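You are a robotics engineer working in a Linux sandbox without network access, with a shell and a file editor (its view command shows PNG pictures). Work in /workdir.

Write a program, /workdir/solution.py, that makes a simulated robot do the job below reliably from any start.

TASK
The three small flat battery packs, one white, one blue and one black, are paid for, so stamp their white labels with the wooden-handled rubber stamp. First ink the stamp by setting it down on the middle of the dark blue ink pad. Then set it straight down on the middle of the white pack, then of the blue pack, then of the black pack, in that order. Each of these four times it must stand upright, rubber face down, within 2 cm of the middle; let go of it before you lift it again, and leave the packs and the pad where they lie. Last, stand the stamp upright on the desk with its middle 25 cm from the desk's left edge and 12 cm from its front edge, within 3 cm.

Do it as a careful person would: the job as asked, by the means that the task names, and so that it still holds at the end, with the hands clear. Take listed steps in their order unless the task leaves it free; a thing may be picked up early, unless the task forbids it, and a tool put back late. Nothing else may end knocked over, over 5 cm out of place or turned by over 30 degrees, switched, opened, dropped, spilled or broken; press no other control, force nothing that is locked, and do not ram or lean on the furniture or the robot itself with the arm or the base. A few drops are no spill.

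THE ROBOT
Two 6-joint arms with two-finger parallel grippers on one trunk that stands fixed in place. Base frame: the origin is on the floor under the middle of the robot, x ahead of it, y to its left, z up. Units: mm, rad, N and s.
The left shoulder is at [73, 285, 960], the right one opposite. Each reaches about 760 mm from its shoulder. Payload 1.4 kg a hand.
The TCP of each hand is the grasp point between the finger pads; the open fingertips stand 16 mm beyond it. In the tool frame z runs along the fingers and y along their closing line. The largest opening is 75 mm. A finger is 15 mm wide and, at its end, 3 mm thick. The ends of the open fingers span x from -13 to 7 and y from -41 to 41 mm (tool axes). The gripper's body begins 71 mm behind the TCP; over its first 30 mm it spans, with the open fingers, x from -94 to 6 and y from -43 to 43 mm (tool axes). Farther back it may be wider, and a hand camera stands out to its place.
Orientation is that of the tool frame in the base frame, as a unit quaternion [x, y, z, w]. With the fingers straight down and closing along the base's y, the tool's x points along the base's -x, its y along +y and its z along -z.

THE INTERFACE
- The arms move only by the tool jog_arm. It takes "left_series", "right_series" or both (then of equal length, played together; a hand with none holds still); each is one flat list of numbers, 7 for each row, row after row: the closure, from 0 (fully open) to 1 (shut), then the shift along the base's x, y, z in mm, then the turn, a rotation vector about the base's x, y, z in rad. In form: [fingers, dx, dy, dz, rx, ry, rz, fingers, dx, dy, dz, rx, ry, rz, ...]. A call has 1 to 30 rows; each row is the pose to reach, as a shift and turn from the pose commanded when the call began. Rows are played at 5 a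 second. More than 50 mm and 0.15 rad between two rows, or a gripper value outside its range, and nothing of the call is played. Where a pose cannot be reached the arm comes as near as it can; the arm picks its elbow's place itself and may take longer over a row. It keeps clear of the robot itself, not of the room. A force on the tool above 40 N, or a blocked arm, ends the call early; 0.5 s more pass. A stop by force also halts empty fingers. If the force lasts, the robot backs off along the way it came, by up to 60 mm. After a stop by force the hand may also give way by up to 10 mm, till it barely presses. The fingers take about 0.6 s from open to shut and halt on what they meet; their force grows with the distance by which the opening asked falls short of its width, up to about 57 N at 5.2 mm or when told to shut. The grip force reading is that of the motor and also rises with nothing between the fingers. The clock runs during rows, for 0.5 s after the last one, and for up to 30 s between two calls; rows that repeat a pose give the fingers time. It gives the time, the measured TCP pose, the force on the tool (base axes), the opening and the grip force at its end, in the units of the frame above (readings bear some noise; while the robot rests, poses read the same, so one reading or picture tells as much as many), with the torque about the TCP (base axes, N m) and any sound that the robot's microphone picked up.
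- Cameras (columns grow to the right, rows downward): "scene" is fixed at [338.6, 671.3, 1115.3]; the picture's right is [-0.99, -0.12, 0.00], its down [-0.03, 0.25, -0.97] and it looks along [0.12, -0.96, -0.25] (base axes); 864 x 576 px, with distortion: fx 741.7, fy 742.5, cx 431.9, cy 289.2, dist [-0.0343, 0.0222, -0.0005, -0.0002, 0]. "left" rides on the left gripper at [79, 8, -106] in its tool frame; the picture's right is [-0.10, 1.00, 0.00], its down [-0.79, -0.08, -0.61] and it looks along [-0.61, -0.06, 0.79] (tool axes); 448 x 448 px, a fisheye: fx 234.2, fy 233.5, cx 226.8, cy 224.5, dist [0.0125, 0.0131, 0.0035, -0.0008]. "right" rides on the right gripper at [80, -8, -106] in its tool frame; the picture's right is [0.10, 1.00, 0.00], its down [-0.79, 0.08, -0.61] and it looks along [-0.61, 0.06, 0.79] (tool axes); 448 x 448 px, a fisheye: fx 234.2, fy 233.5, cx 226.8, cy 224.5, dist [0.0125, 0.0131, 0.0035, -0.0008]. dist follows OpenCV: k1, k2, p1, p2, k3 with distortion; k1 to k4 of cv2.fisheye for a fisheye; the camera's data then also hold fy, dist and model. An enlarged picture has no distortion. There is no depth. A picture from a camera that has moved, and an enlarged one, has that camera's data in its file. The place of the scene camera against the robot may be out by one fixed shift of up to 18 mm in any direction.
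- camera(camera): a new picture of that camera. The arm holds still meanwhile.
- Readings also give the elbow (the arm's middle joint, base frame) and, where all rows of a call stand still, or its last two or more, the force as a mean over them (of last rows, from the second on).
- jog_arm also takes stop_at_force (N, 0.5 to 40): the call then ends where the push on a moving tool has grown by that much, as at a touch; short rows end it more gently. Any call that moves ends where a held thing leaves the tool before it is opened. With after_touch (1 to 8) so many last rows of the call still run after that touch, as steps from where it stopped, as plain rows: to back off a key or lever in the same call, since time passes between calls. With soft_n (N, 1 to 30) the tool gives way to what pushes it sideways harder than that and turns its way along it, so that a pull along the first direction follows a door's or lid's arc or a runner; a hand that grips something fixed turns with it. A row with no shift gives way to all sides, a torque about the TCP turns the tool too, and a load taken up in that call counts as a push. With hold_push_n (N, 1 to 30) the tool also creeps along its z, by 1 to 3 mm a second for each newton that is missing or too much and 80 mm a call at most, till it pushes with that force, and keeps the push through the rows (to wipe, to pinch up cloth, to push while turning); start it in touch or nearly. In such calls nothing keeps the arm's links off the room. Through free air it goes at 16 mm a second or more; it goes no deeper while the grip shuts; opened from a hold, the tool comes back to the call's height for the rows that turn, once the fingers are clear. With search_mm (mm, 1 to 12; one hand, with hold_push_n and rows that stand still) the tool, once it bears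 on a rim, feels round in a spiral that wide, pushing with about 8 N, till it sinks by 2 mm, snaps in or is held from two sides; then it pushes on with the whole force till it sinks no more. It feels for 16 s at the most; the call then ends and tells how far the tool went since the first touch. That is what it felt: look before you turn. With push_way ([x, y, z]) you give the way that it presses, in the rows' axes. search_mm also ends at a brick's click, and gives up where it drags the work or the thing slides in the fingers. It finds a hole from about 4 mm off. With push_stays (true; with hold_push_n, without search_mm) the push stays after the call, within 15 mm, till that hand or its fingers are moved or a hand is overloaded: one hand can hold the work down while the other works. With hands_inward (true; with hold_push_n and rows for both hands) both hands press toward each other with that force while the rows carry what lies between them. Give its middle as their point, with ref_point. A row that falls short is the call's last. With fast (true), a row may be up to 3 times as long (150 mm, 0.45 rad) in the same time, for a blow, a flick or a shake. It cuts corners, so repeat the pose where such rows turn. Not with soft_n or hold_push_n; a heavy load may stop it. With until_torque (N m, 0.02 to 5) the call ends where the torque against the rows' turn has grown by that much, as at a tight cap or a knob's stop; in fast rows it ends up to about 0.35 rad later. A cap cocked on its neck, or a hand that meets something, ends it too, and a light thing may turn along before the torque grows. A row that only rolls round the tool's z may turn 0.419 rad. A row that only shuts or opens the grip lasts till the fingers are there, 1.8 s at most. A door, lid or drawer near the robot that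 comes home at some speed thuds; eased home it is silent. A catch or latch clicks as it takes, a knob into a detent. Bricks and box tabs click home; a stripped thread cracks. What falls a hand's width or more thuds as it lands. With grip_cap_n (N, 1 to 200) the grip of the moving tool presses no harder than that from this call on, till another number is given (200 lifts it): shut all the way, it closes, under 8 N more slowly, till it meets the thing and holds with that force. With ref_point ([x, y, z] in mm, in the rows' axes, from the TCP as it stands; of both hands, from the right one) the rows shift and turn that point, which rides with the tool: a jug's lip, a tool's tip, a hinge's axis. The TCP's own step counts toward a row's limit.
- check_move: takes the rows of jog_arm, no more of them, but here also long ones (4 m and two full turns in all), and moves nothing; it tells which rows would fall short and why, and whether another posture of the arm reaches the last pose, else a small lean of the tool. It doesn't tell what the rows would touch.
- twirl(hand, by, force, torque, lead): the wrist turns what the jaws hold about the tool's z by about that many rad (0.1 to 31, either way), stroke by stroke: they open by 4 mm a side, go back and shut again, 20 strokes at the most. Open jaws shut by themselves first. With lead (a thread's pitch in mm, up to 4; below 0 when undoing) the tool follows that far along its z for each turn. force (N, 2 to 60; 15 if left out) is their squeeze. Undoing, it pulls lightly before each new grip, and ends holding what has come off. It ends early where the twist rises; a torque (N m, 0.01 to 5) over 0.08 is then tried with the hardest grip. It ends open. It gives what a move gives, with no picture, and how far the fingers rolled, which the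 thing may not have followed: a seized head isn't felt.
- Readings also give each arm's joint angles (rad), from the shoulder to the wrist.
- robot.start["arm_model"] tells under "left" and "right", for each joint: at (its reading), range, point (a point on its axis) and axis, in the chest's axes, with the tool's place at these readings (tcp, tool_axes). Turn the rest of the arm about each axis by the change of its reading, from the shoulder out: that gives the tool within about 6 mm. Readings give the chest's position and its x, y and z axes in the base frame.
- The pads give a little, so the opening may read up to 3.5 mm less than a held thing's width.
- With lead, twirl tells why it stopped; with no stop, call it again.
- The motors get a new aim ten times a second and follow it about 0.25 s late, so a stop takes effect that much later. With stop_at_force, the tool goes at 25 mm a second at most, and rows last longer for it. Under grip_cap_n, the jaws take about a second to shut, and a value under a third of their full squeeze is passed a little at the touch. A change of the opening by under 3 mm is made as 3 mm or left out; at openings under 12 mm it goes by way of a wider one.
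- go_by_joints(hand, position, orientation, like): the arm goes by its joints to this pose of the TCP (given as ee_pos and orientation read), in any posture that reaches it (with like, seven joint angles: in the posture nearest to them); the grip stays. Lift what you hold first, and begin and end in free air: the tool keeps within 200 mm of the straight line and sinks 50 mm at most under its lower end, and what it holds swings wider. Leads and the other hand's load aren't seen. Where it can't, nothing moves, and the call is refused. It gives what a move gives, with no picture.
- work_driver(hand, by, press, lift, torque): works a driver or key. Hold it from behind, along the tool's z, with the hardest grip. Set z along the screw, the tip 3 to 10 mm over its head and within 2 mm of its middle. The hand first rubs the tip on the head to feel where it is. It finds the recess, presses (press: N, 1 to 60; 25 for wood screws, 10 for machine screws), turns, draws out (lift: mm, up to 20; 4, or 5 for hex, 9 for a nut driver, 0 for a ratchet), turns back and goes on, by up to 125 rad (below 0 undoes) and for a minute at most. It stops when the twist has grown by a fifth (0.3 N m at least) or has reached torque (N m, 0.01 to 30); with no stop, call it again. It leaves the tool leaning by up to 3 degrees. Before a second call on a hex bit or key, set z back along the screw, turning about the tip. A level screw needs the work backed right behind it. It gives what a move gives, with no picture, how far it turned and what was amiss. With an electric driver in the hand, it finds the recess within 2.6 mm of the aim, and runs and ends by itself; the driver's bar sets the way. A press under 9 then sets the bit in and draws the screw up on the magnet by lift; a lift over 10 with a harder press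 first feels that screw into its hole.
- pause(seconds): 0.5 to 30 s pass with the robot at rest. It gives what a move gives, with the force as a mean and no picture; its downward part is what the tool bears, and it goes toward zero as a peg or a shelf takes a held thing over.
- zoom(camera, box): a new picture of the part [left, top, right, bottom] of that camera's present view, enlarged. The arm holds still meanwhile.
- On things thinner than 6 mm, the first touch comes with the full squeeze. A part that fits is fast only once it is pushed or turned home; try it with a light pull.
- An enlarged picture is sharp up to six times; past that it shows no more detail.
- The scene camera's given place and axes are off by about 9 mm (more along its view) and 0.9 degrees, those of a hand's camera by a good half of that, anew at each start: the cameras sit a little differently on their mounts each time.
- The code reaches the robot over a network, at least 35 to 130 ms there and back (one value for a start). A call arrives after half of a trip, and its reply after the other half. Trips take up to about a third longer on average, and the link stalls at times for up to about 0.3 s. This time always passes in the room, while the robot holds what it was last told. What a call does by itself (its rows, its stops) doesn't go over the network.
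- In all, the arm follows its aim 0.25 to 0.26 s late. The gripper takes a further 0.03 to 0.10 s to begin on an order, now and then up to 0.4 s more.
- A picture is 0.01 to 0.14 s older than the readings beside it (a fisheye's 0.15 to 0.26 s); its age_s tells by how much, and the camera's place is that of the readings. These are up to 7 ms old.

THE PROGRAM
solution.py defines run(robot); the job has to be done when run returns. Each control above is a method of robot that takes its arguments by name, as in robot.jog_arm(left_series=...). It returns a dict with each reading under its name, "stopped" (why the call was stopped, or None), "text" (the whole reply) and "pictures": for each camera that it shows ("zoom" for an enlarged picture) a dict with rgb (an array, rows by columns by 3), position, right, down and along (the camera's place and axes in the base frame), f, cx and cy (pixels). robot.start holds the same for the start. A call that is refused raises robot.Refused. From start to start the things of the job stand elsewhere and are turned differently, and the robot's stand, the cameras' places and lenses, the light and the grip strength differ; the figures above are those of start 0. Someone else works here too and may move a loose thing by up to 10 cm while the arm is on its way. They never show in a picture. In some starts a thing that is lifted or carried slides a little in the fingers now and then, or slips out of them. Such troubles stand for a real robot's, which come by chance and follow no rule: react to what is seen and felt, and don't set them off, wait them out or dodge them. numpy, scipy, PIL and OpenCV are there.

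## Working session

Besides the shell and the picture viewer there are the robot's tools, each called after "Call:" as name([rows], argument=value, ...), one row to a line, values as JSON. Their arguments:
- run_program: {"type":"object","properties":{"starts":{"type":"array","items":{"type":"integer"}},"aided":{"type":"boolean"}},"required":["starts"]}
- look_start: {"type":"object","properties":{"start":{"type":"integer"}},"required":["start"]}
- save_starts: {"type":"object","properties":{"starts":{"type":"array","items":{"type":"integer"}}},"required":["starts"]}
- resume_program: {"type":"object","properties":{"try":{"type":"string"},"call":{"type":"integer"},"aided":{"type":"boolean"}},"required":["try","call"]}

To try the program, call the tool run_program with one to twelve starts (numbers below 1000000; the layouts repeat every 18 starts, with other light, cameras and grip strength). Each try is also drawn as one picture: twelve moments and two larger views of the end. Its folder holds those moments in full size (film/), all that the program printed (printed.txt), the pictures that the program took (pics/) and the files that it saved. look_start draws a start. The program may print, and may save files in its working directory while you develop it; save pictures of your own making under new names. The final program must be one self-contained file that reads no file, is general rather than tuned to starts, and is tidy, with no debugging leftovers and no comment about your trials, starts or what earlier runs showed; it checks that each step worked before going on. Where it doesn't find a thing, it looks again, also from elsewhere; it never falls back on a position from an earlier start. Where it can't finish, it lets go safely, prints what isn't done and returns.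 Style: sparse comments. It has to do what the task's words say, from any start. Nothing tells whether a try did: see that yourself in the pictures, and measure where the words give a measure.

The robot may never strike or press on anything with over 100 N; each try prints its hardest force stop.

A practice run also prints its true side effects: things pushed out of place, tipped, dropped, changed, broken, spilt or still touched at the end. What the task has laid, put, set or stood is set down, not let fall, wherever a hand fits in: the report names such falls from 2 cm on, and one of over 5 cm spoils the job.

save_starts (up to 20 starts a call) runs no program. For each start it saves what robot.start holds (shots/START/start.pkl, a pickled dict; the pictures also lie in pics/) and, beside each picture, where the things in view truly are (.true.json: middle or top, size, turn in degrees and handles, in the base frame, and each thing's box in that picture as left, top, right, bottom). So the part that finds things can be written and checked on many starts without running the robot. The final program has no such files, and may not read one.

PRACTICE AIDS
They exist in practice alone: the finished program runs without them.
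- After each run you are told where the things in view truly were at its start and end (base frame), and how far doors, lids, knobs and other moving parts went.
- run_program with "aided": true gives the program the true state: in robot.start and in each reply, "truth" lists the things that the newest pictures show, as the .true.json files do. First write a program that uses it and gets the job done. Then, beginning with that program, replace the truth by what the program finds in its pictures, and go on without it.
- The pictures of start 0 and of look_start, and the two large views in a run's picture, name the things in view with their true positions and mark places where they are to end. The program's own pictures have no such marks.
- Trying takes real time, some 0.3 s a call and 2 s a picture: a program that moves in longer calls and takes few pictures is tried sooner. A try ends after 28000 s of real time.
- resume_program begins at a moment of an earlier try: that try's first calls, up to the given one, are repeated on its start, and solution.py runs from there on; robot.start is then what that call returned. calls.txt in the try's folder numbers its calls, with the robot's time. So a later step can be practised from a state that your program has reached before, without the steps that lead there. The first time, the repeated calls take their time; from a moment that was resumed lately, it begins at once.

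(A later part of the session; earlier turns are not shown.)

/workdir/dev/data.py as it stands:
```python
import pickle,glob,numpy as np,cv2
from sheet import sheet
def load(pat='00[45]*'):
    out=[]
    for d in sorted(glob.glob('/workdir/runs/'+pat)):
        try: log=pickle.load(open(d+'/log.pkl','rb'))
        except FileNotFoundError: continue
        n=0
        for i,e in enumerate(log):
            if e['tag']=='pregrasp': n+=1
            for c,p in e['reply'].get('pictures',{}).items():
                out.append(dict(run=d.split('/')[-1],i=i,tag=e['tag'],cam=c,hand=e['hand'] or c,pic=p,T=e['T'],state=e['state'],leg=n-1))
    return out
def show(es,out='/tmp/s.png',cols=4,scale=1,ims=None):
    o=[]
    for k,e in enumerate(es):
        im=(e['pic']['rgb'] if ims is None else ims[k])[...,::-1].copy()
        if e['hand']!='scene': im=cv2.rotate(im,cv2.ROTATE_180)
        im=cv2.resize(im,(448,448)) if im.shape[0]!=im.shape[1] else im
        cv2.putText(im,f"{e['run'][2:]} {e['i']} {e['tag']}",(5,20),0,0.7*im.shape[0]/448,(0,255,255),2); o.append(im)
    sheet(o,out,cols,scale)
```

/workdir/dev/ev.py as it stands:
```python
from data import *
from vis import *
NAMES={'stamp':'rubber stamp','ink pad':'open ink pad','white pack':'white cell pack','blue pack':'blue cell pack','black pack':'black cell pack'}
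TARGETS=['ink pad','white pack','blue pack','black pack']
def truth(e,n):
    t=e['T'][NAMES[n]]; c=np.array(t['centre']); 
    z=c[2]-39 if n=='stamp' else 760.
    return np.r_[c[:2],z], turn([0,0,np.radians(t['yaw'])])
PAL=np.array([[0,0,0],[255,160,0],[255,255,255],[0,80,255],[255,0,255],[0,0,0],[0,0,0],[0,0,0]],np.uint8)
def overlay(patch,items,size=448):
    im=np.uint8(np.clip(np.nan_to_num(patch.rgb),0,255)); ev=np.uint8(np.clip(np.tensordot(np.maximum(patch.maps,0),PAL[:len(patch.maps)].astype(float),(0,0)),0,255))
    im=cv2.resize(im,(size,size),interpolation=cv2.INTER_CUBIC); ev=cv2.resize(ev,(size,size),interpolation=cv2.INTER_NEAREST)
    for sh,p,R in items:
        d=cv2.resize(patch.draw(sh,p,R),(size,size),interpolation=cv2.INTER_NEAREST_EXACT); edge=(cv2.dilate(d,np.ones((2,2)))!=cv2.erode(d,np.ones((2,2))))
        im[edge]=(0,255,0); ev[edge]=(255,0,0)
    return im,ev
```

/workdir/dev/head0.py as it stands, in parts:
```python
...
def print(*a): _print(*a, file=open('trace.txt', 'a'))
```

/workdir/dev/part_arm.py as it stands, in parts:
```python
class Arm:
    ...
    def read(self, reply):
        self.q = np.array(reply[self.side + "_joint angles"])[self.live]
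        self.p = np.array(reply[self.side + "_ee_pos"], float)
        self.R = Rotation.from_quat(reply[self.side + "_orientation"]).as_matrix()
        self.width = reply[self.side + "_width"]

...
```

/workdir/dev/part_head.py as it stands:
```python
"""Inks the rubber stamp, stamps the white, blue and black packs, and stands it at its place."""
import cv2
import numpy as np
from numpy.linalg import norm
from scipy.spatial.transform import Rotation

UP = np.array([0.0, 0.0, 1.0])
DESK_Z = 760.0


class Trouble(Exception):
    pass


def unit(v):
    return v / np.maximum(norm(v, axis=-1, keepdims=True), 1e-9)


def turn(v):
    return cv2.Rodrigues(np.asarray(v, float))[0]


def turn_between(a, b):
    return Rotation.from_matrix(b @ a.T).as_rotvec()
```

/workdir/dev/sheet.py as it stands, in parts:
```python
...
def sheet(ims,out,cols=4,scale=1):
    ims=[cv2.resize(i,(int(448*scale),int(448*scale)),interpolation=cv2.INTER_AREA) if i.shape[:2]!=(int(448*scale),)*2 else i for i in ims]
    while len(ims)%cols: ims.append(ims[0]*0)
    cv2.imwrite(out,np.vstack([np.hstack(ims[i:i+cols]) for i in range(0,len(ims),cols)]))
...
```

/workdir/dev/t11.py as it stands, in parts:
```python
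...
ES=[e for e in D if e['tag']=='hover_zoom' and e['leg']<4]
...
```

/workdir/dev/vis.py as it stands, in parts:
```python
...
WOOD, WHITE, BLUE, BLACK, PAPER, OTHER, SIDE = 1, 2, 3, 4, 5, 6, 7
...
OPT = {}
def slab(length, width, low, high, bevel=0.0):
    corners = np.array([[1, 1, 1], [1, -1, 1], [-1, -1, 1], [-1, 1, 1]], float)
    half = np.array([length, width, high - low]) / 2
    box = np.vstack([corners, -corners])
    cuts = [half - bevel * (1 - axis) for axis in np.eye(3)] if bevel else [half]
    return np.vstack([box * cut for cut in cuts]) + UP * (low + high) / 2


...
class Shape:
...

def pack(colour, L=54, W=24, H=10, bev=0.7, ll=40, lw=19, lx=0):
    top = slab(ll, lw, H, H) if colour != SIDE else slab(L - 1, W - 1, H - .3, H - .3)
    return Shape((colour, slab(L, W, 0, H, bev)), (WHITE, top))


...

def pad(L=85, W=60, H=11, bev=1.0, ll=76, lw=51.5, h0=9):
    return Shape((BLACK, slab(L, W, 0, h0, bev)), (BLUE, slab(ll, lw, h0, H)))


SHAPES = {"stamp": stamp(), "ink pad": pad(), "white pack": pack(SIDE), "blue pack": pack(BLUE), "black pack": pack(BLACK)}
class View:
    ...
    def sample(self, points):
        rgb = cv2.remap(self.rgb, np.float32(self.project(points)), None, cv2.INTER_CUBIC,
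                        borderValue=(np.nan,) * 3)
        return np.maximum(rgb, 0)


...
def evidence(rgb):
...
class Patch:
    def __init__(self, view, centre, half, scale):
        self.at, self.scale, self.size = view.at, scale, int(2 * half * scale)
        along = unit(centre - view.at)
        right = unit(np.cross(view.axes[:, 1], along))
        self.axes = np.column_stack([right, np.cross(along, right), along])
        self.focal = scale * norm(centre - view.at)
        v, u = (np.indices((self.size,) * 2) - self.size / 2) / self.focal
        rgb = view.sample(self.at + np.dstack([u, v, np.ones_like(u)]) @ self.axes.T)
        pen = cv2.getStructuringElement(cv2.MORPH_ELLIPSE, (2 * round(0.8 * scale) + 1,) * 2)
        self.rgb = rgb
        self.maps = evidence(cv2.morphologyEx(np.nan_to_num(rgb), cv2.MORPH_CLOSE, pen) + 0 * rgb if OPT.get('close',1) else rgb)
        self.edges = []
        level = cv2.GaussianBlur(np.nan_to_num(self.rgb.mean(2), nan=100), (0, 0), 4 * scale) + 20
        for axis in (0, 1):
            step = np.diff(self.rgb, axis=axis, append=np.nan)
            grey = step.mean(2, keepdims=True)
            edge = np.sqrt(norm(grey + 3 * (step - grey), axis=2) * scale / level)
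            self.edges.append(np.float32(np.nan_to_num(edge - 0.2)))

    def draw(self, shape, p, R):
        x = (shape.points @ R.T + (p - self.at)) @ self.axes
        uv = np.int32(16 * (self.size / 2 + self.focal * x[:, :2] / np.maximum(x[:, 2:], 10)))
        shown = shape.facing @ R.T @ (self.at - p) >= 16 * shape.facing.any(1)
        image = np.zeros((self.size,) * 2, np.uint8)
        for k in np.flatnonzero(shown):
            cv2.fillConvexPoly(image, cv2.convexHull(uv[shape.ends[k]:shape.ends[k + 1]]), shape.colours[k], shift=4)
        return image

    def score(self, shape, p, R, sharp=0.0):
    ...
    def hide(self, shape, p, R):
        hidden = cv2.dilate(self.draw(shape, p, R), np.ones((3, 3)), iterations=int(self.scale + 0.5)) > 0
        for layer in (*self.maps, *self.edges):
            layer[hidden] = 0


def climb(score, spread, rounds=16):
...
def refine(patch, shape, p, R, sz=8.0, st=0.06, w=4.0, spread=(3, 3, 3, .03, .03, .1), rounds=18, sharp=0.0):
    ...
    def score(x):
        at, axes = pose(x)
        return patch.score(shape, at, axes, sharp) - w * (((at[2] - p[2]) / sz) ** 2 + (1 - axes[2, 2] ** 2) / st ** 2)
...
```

View /tmp/s.png

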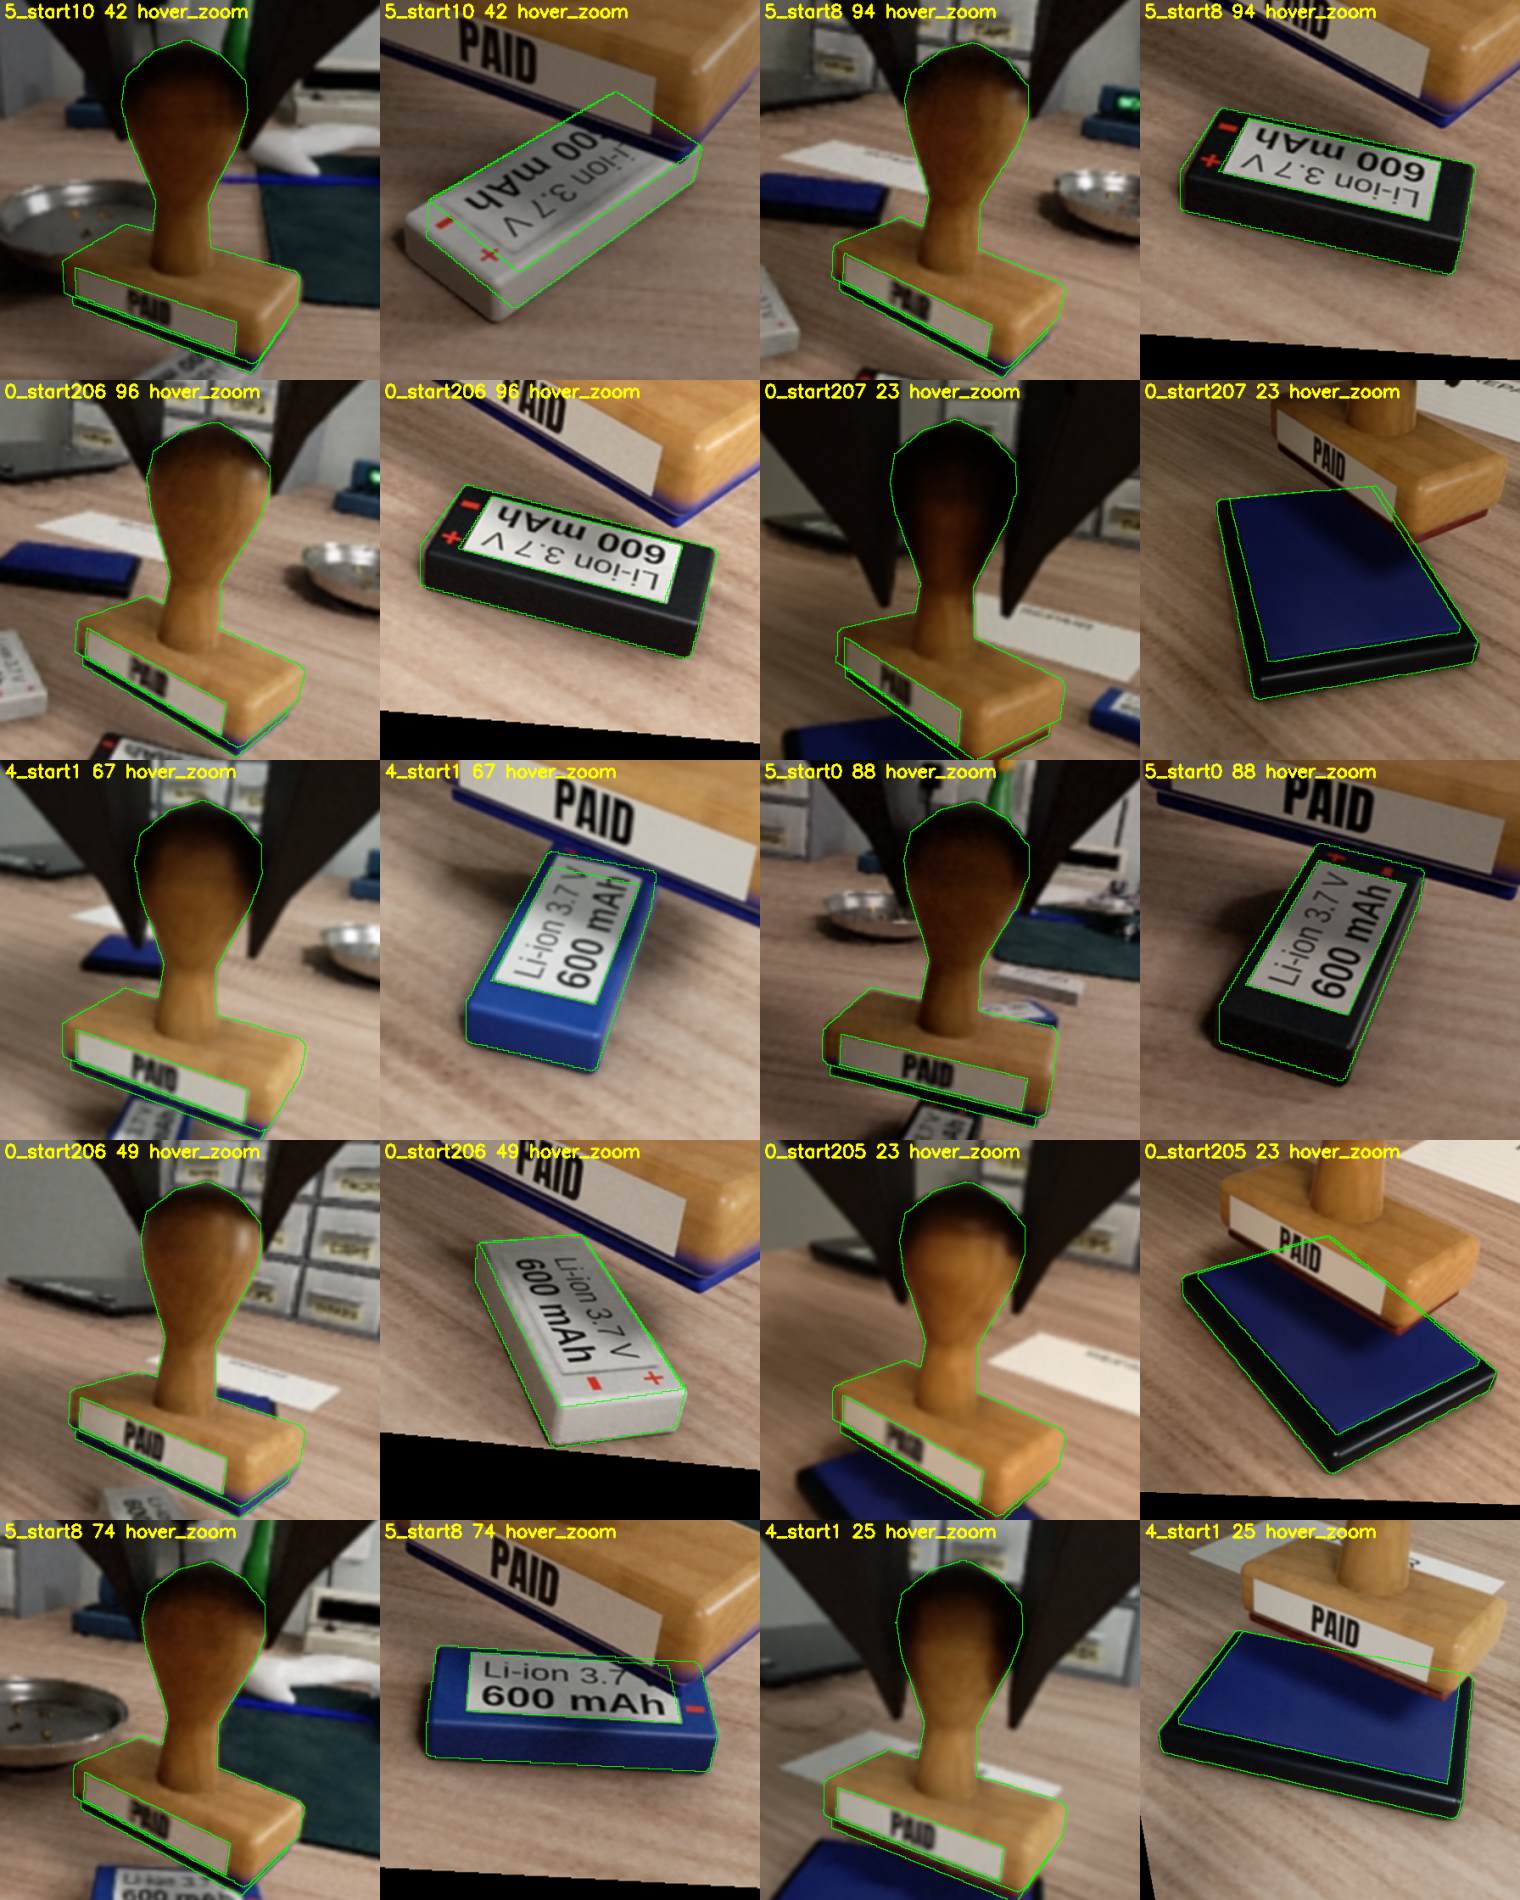

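```bash
cd /workdir/dev && python3 - <<'E'
s=open('vis.py').read()
a=s.index("        pen = cv2"); b=s.index("    def draw")
s=s[:a]+'''        self.rgb = rgb
        self.maps = evidence(rgb)
        pen = cv2.getStructuringElement(cv2.MORPH_ELLIPSE, (2 * round(scale) + 1,) * 2)
        lettered = cv2.erode(cv2.morphologyEx(self.maps[SIDE], cv2.MORPH_CLOSE, pen), pen) > 0.2
        level = cv2.GaussianBlur(np.nan_to_num(rgb.mean(2), nan=100), (0, 0), 4 * scale) + 20
        self.edges = []
        for axis in (0, 1):
            step = np.diff(rgb, axis=axis, append=np.nan)
            grey = step.mean(2, keepdims=True)
            edge = np.sqrt(norm(grey + 3 * (step - grey), axis=2) * scale / level)
            edge = np.where(lettered, np.minimum(edge, OPT.get('cap', 0.25)), edge)
            self.edges.append(np.float32(np.nan_to_num(edge - 0.2)))

'''+s[b:]
s=s.replace("ll=40, lw=19, lx=0):","ll=40, lw=19, lx=0, lz=0):").replace("slab(ll, lw, H, H) if","slab(ll, lw, H + lz, H + lz) + [lx, 0, 0] if")
open('vis.py','w').write(s)
E
cat > t14.py <<'E'
from t11 import *
out=pickle.load(open('/tmp/out.pkl','rb'))
def job(a):
    leg,make,par=a
    n=TARGETS[leg]; items=[]
    for e,(p,R,q,S,ps,pt,A,Rs,Rt) in zip(ES,out):
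        if e['leg']!=leg: continue
        Q=Patch(View(e['pic']),q+UP*5,SHAPES[n].radius+6,3); Q.hide(SHAPES['stamp'],p,R); items.append([Q,q,S,pt,R,p,ps])
    def tot(par):
        s=make(**par); return np.mean([I[0].score(s,I[1],I[2],10) for I in items])
    for it in range(6):
        for k in par:
            c=[(tot({**par,k:par[k]+d}),d) for d in (np.array([-1,-.5,-.2,0,.2,.5,1])*(1 if it<3 else .5))]
            par[k]=round(par[k]+max(c)[1],2)
        s=make(**par)
        for I in items: I[1],I[2]=refine(I[0],s,I[1],I[2],sz=50,st=.2,sharp=10,spread=(.5,.5,2,.03,.03,.02),rounds=12)
        dep=[(I[1]-I[5]-I[3]+I[6])@I[0].axes for I in items]
        print(n,it,round(tot(par)),{k:float(v) for k,v in par.items()},np.round(np.mean(dep,0),1),np.round(np.std(dep,0),1),np.round(np.degrees(np.mean([(I[2][:,2]-I[4][:,2])@I[0].axes for I in items],0)),1),flush=True)
def blue(**k): return pack(BLUE,**k)
def black(**k): return pack(BLACK,**k)
with Pool(2) as pl: pl.map(job,[(2,blue,dict(bev=.7,ll=40,lw=19,lx=0,lz=0.3,H=9.8)),(3,black,dict(bev=.7,ll=40,lw=19,lx=0,lz=0.3,H=9.8)),(0,pad,dict(bev=1.,ll=76,lw=51.5,h0=9,H=11))])
E
time python3 t14.py | sort
```

```text
black pack 0 3343 {'bev': 0.5, 'll': 40.2, 'lw': 19.0, 'lx': 0.0, 'lz': 0.3, 'H': 9.8} [ 0.7 -0.9 -0.6] [1.3 1.1 2.5] [-0.3  1.7  2.1]
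black pack 1 3347 {'bev': 0.5, 'll': 40.2, 'lw': 19.0, 'lx': 0.0, 'lz': 0.3, 'H': 9.8} [ 0.7 -0.9 -0.4] [1.3 1.1 2.5] [-0.2  1.6  1.9]
black pack 2 3349 {'bev': 0.5, 'll': 40.2, 'lw': 19.0, 'lx': 0.0, 'lz': 0.3, 'H': 9.8} [ 0.7 -0.9 -0.4] [1.3 1.1 2.6] [-0.2  1.6  1.9]
black pack 3 3399 {'bev': 0.5, 'll': 40.2, 'lw': 18.9, 'lx': 0.0, 'lz': 0.4, 'H': 9.8} [ 0.7 -0.9 -0.4] [1.3 1.1 2.4] [-0.3  1.5  1.8]
black pack 4 3415 {'bev': 0.5, 'll': 40.2, 'lw': 18.9, 'lx': 0.0, 'lz': 0.5, 'H': 9.8} [ 0.7 -0.9 -0.1] [1.3 1.1 2.4] [-0.2  1.4  1.6]
black pack 5 3427 {'bev': 0.5, 'll': 40.3, 'lw': 18.9, 'lx': 0.0, 'lz': 0.5, 'H': 9.8} [ 0.7 -1.  -0.1] [1.3 1.1 2.2] [-0.3  1.4  1.6]
blue pack 0 3700 {'bev': 0.5, 'll': 40.2, 'lw': 19.0, 'lx': 0.0, 'lz': 0.3, 'H': 9.8} [ 0.5 -0.8 -0.6] [1.1 1.2 1.8] [-0.5  1.7  2.1]
blue pack 1 3697 {'bev': 0.5, 'll': 40.2, 'lw': 19.0, 'lx': 0.0, 'lz': 0.3, 'H': 9.8} [ 0.5 -0.7 -0.4] [1.1 1.2 1.9] [-0.5  1.7  2.1]
blue pack 2 3702 {'bev': 0.5, 'll': 40.2, 'lw': 19.0, 'lx': 0.0, 'lz': 0.3, 'H': 9.8} [ 0.5 -0.7 -0.4] [1.1 1.2 1.9] [-0.5  1.7  2.1]
blue pack 3 3700 {'bev': 0.5, 'll': 40.2, 'lw': 19.0, 'lx': 0.0, 'lz': 0.3, 'H': 9.8} [ 0.5 -0.8 -0.4] [1.1 1.2 1.9] [-0.5  1.7  2.1]
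blue pack 4 3704 {'bev': 0.5, 'll': 40.3, 'lw': 19.0, 'lx': 0.0, 'lz': 0.3, 'H': 9.8} [ 0.4 -0.7 -0.3] [1.1 1.2 1.8] [-0.5  1.7  2.1]
blue pack 5 3707 {'bev': 0.5, 'll': 40.4, 'lw': 19.0, 'lx': 0.0, 'lz': 0.3, 'H': 9.8} [ 0.5 -0.7 -0.3] [1.1 1.2 1.8] [-0.5  1.7  2.1]
ink pad 0 7159 {'bev': 1.0, 'll': 76.0, 'lw': 51.3, 'h0': 9.0, 'H': 11.0} [ 0.3 -0.3  2.1] [1.  0.9 1.5] [-0.2  0.8  1. ]
ink pad 1 7131 {'bev': 1.0, 'll': 76.0, 'lw': 51.3, 'h0': 9.0, 'H': 11.0} [ 0.3 -0.4  2.1] [1.  0.9 1.5] [-0.2  0.8  1. ]
ink pad 2 7143 {'bev': 1.0, 'll': 76.0, 'lw': 51.3, 'h0': 9.0, 'H': 11.0} [ 0.3 -0.4  2. ] [1.  0.9 1.6] [-0.2  0.8  1.1]
ink pad 3 7153 {'bev': 1.0, 'll': 75.9, 'lw': 51.2, 'h0': 9.0, 'H': 11.0} [ 0.3 -0.4  1.9] [1.  0.9 1.5] [-0.2  0.8  1. ]
ink pad 4 7154 {'bev': 1.0, 'll': 75.9, 'lw': 51.2, 'h0': 9.0, 'H': 10.9} [ 0.3 -0.3  1.9] [1.1 0.9 1.5] [-0.2  0.7  1. ]
ink pad 5 7139 {'bev': 1.0, 'll': 76.0, 'lw': 51.2, 'h0': 9.0, 'H': 10.9} [ 0.3 -0.3  2. ] [1.1 0.9 1.4] [-0.2  0.7  1. ]
real	0m59.336s
user	1m14.619s
sys	0m0.676s
```

```bash
cd /workdir/dev && sed -i 's/H=10, bev=0.7, ll=40, lw=19, lx=0, lz=0)/H=9.8, bev=0.5, ll=40.5, lw=19, lx=0, lz=0.5)/; s/ll=76, lw=51.5/ll=76, lw=51/' vis.py && time python3 t11.py "[dict(zoom=0),dict(s1=3,s2=5),dict(count=60),{}]"
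```

```text
{'zoom': 0, 's1': 4, 's2': 8, 'scale': 2.5, 'st': 0.08, 'w': 6, 'close': 0, 'count': 36}
   ink p mean [ 0.3 -0.6  2.   0.1 -0.9  1.7  1.9  1.5  1.5] std [0.6 1.  1.5 0.6 0.8 1.4] max [4.5 3.3 2.5]
   white mean [ 0.2 -0.5 -2.3  0.1 -0.9 -3.   3.   3.6  2.8] std [1.5 0.9 2.7 1.6 0.9 2.6] max [6.7 6.3 6.6]
   blue  mean [ 0.1 -0.4  0.4  0.  -0.9 -0.1  1.5  1.3  1.4] std [0.8 1.  1.6 0.6 0.6 1.4] max [5.  2.8 4.2]
   black mean [ 0.4 -0.8  1.2  0.1 -1.3  0.6  1.8  1.6  2. ] std [1.1 0.9 1.9 1.1 0.6 1.9] max [4.3 4.4 6.3]
{'zoom': 1, 's1': 3, 's2': 5, 'scale': 2.5, 'st': 0.08, 'w': 6, 'close': 0, 'count': 36}
   ink p mean [ 0.1 -0.4  2.  -0.1 -0.6  1.8  1.7  1.3  1.2] std [0.7 0.8 1.1 0.5 0.6 1. ] max [4.  2.6 2.2]
   white mean [ 0.5 -0.6 -1.3  0.5 -0.8 -1.8  2.1  2.3  2.3] std [1.1 0.9 1.7 1.  0.8 1.7] max [4.1 4.  5.3]
   blue  mean [ 0.2 -0.6  0.2  0.1 -0.7  0.1  1.8  1.3  2.2] std [0.8 1.1 1.6 0.7 0.6 1.3] max [4.5 3.1 3.7]
   black mean [ 0.5 -0.9  0.6  0.3 -1.   0.5  1.9  1.7  2.8] std [1.1 0.9 2.3 1.1 0.6 2.1] max [5.3 3.9 4.9]
{'zoom': 1, 's1': 4, 's2': 8, 'scale': 2.5, 'st': 0.08, 'w': 6, 'close': 0, 'count': 60}
   ink p mean [ 0.2 -0.4  2.   0.  -0.6  1.8  1.9  1.5  1.3] std [0.7 0.8 1.3 0.5 0.6 1.3] max [4.3 2.9 2.2]
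   white mean [ 0.5 -0.6 -1.2  0.4 -0.8 -1.5  1.9  2.1  2.3] std [1.1 0.8 1.5 1.1 0.8 1.7] max [4.4 4.5 5.1]
   blue  mean [ 0.3 -0.6  0.3  0.1 -0.7  0.2  1.7  1.2  2.2] std [0.8 1.1 1.5 0.7 0.6 1.2] max [4.6 2.8 3.8]
   black mean [ 0.6 -0.9  0.7  0.3 -1.   0.6  2.   1.7  2.8] std [1.1 0.8 2.3 1.1 0.6 2.1] max [5.  3.8 4.8]
{'zoom': 1, 's1': 4, 's2': 8, 'scale': 2.5, 'st': 0.08, 'w': 6, 'close': 0, 'count': 36}
   ink p mean [ 0.2 -0.4  2.  -0.  -0.6  1.8  1.8  1.5  1.4] std [0.8 0.8 1.2 0.6 0.6 1.2] max [4.  2.9 2.3]
   white mean [ 0.5 -0.6 -1.3  0.5 -1.  -1.8  2.   2.4  1.9] std [1.2 0.9 1.5 1.1 0.8 1.5] max [4.1 3.8 4.4]
   blue  mean [ 0.3 -0.6  0.2  0.1 -0.7  0.1  1.7  1.2  2.3] std [0.8 1.1 1.5 0.7 0.6 1.2] max [4.7 2.5 4.4]
   black mean [ 0.5 -0.8  0.8  0.3 -1.   0.7  1.9  1.7  2.8] std [1.1 0.9 2.3 1.  0.7 2.1] max [5.2 4.1 4.7]
real	2m15.530s
user	4m15.042s
sys	0m3.551s
```

```bash
cd /workdir/dev && cat > t15.py <<'E'
from ev import *
D=load('0[01][450]*')
ims=[]
for e in D:
    if e['tag'] not in('corner_high','corner_low'): continue
    d=e['T']['repair desk']['centre']; c=np.array([d[0]-390,d[1]+800]); h=200 if e['tag']=='corner_high' else 100
    x,y=np.meshgrid(np.linspace(h,-h,220),np.linspace(h,-h,220),indexing='ij')
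    rgb=View(e['pic']).sample(np.dstack([x+c[0],y+c[1],0*x+760]))
    im=np.uint8(np.clip(np.nan_to_num(rgb),0,255))[...,::-1].copy(); cv2.circle(im,(110,110),2,(0,0,255),-1); ims.append(im)
sheet(ims,'/tmp/s.png',8,1)
E
python3 t15.py
```

```text
(no output)
```

View /tmp/s.png

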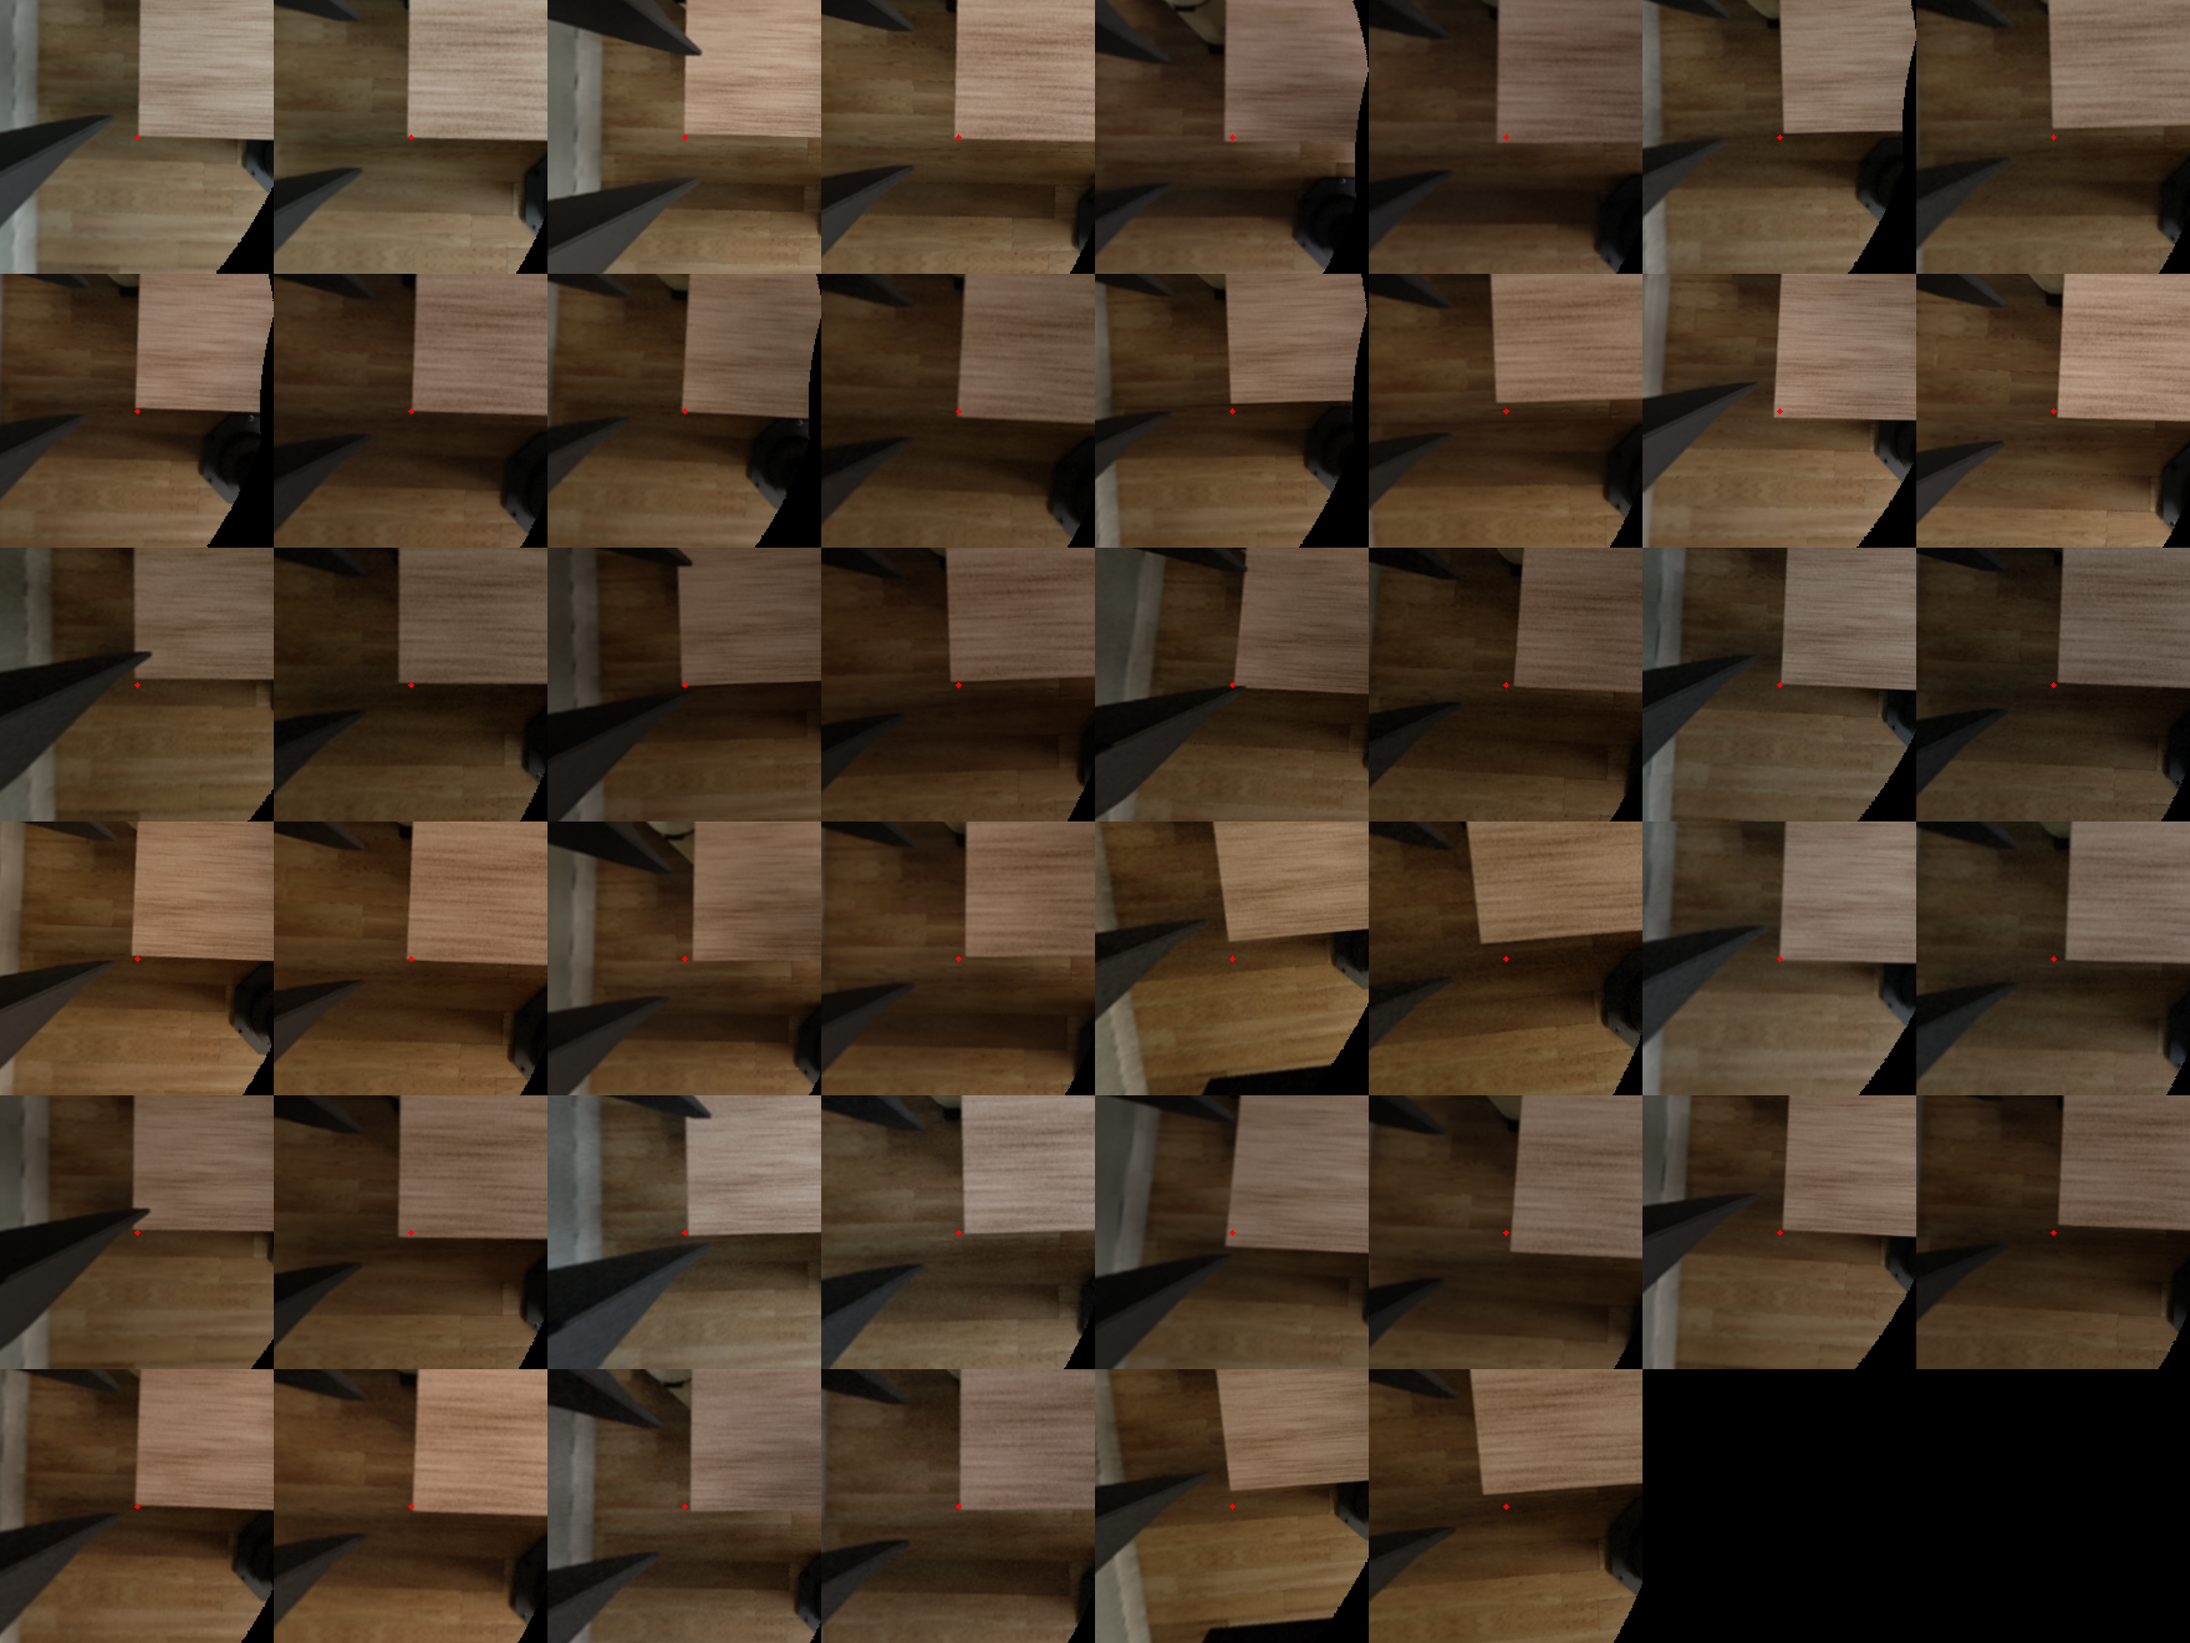

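```bash
cd /workdir/dev && cat >> vis.py <<'E'


def fingers(width, tx0=-2, tx1=2, ty=1.5, tz=16, bx0=-14, bx1=14, cx=0, cy=28, y0=0):
    one = np.array([[tx0, y0, tz], [tx1, y0, tz], [0, ty, tz], [bx0, y0, -45], [bx1, y0, -45], [cx, cy, -45]]) + [0, width / 2, 0]
    return Shape((BLACK, one), (BLACK, one * [1, -1, 1]))
E
cat > t16.py <<'E'
from ev import *
from scipy.spatial.transform import Rotation as Rot
import pickle
D=load('0[01][450]*')
es=[e for e in D if e['tag']=='survey']
items=[]
for e in es:
    h=e['hand']; R=Rot.from_quat(e['state'][h+'_orientation']).as_matrix(); v=View(e['pic'])
    p=v.at-R@np.array([79.5,7.7 if h=='left' else -7.7,-105.7])
    P=Patch(v,p+R[:,2]*16,55,2); items.append([P,p,R,np.zeros(3),e])
par=dict(tx0=-2, tx1=4, ty=1.5, tz=16, bx0=-14, bx1=14, cx=5, cy=28,y0=0)
def fitall(par,spread):
    s=fingers(75,**par)
    for I in items:
        P,p,R,x,e=I; I[3]=x+climb(lambda d:P.score(s,p+R@(x+d),R,8),[spread]*3,10)
    return s
def tot(par):
    s=fingers(75,**par); return np.mean([P.score(s,p+R@x,R,8) for P,p,R,x,e in items])
fitall(par,4)
for it in range(8):
    for k in par:
        c=[(tot({**par,k:par[k]+d}),d) for d in (np.array([-3,-1,-.3,0,.3,1,3])*(1 if it<4 else .5))]
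        par[k]=round(par[k]+max(c)[1],2)
    s=fitall(par,1.5); X=np.array([I[3] for I in items])
    print(it,round(tot(par)),{k:float(v) for k,v in par.items()},np.round(X.mean(0),1),np.round(X.std(0),1),flush=True)
for I in items: print(I[4]['run'],I[4]['hand'],np.round(I[3],1),end=';  ')
show([I[4] for I in items[:20]],ims=[overlay(I[0],[(s,I[1]+I[2]@I[3],I[2])])[k%5==4] for k,I in enumerate(items[:20])],cols=5,scale=.85)
E
time python3 t16.py
```

```text
0 1104 {'tx0': 1.0, 'tx1': 4.3, 'ty': 4.5, 'tz': 16.0, 'bx0': -17.0, 'bx1': 17.0, 'cx': 5.0, 'cy': 28.0, 'y0': 0.0} [-0.4  4.3 -1.1] [4.5 2.9 6.8]
1 1182 {'tx0': 4.0, 'tx1': 4.3, 'ty': 4.2, 'tz': 16.0, 'bx0': -20.0, 'bx1': 20.0, 'cx': 5.0, 'cy': 28.0, 'y0': 0.3} [-1.   4.3  0.2] [4.6 2.9 6.2]
2 1201 {'tx0': 4.3, 'tx1': 4.3, 'ty': 4.5, 'tz': 16.0, 'bx0': -21.0, 'bx1': 23.0, 'cx': 5.0, 'cy': 28.0, 'y0': 0.3} [-0.7  4.2  0.2] [4.6 2.8 6.3]
3 1215 {'tx0': 4.3, 'tx1': 4.3, 'ty': 4.5, 'tz': 15.7, 'bx0': -22.0, 'bx1': 23.0, 'cx': 5.0, 'cy': 28.0, 'y0': 0.3} [-0.4  4.2  0.1] [4.6 2.8 6.3]
4 1233 {'tx0': 4.3, 'tx1': 4.3, 'ty': 4.65, 'tz': 15.55, 'bx0': -23.5, 'bx1': 23.0, 'cx': 5.0, 'cy': 28.15, 'y0': 0.45} [-0.4  4.1 -0.2] [4.7 2.9 6.5]
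5 1255 {'tx0': 4.3, 'tx1': 4.3, 'ty': 4.8, 'tz': 15.4, 'bx0': -25.0, 'bx1': 23.0, 'cx': 4.85, 'cy': 28.0, 'y0': 0.6} [-0.3  4.1 -0.4] [4.8 2.9 6.4]
6 1274 {'tx0': 4.3, 'tx1': 4.3, 'ty': 4.8, 'tz': 15.25, 'bx0': -26.5, 'bx1': 22.5, 'cx': 4.85, 'cy': 28.0, 'y0': 0.75} [-0.3  4.1 -0.5] [4.8 2.9 6.3]
7 1295 {'tx0': 4.45, 'tx1': 4.45, 'ty': 4.95, 'tz': 15.1, 'bx0': -28.0, 'bx1': 22.5, 'cx': 4.35, 'cy': 28.15, 'y0': 0.9} [-0.3  4.  -0.4] [4.8 3.  6.3]
004_start1 left [ 6.7  5.2 -6.2];  004_start1 right [ 5.4  5.2 -8.9];  004_start15 left [ 2.6  6.2 -0.8];  004_start15 right [ 5.1  6.2 -8.5];  004_start16 left [-7.8  8.6  3.2];  004_start16 right [4.4 0.9 6.5];  005_start0 left [ 5.3  5.1 -0.9];  005_start0 right [-2.4  1.3 -0.4];  005_start10 left [7.5 3.  0.3];  005_start10 right [-4.4 -4.6  3.6];  005_start11 left [-2.5  5.4  3.6];  005_start11 right [ 0.1  0.8 -5. ];  005_start12 left [-1.8  6.2 -0.6];  005_start12 right [ -0.7   6.9 -10.6];  005_start2 left [3.1 5.5 2. ];  005_start2 right [-1.7  5.5 -4. ];  005_start3 left [-4.4  2.2 -9.3];  005_start3 right [-1.3  8.  -0.4];  005_start4 left [-1.5  5.2 -0.9];  005_start4 right [ 4.8  6.2 -4.2];  005_start5 left [-10.8   4.5   1.2];  005_start5 right [-0.9  1.6  9.2];  005_start6 left [ 4.6  3.5 -1.6];  005_start6 right [-8.9  2.6  5.5];  005_start7 left [-7.6  3.  -7.5];  005_start7 right [4.2 4.5 1.5];  005_start8 left [-1.   2.6 -8.1];  005_start8 right [-0.7  4.4  4. ];  005_start9 left [-10.4  -0.1  -1.2];  005_start9 right [1.1 4.3 0.3];  010_start200 left [-1.5  2.5 -8.4];  010_start200 right [ 2.4  4.9 -0.8];  010_start201 left [-0.9  7.7  3.2];  010_start201 right [-1.9  3.3  9.6];  010_start202 left [10.2  6.6  2.1];  010_start202 right [-1.2  2.5  4.7];  010_start203 left [-4.3  9.6 -3.9];  010_start203 right [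 5.1  7.  -7.8];  010_start204 left [ -2.3  -1.  -17.6];  010_start204 right [4.7 2.9 9.7];  010_start205 left [1.9 5.2 0.1];  010_start205 right [-2.8  0.9  7.4];  010_start206 left [-1.5  7.5 -1.1];  010_start206 right [0.8 6.7 1.1];  010_start207 left [-0.8  3.3  3.2];  010_start207 right [-9.4 -4.2 16.6];  
real	0m30.404s
user	0m30.234s
sys	0m0.504s
```

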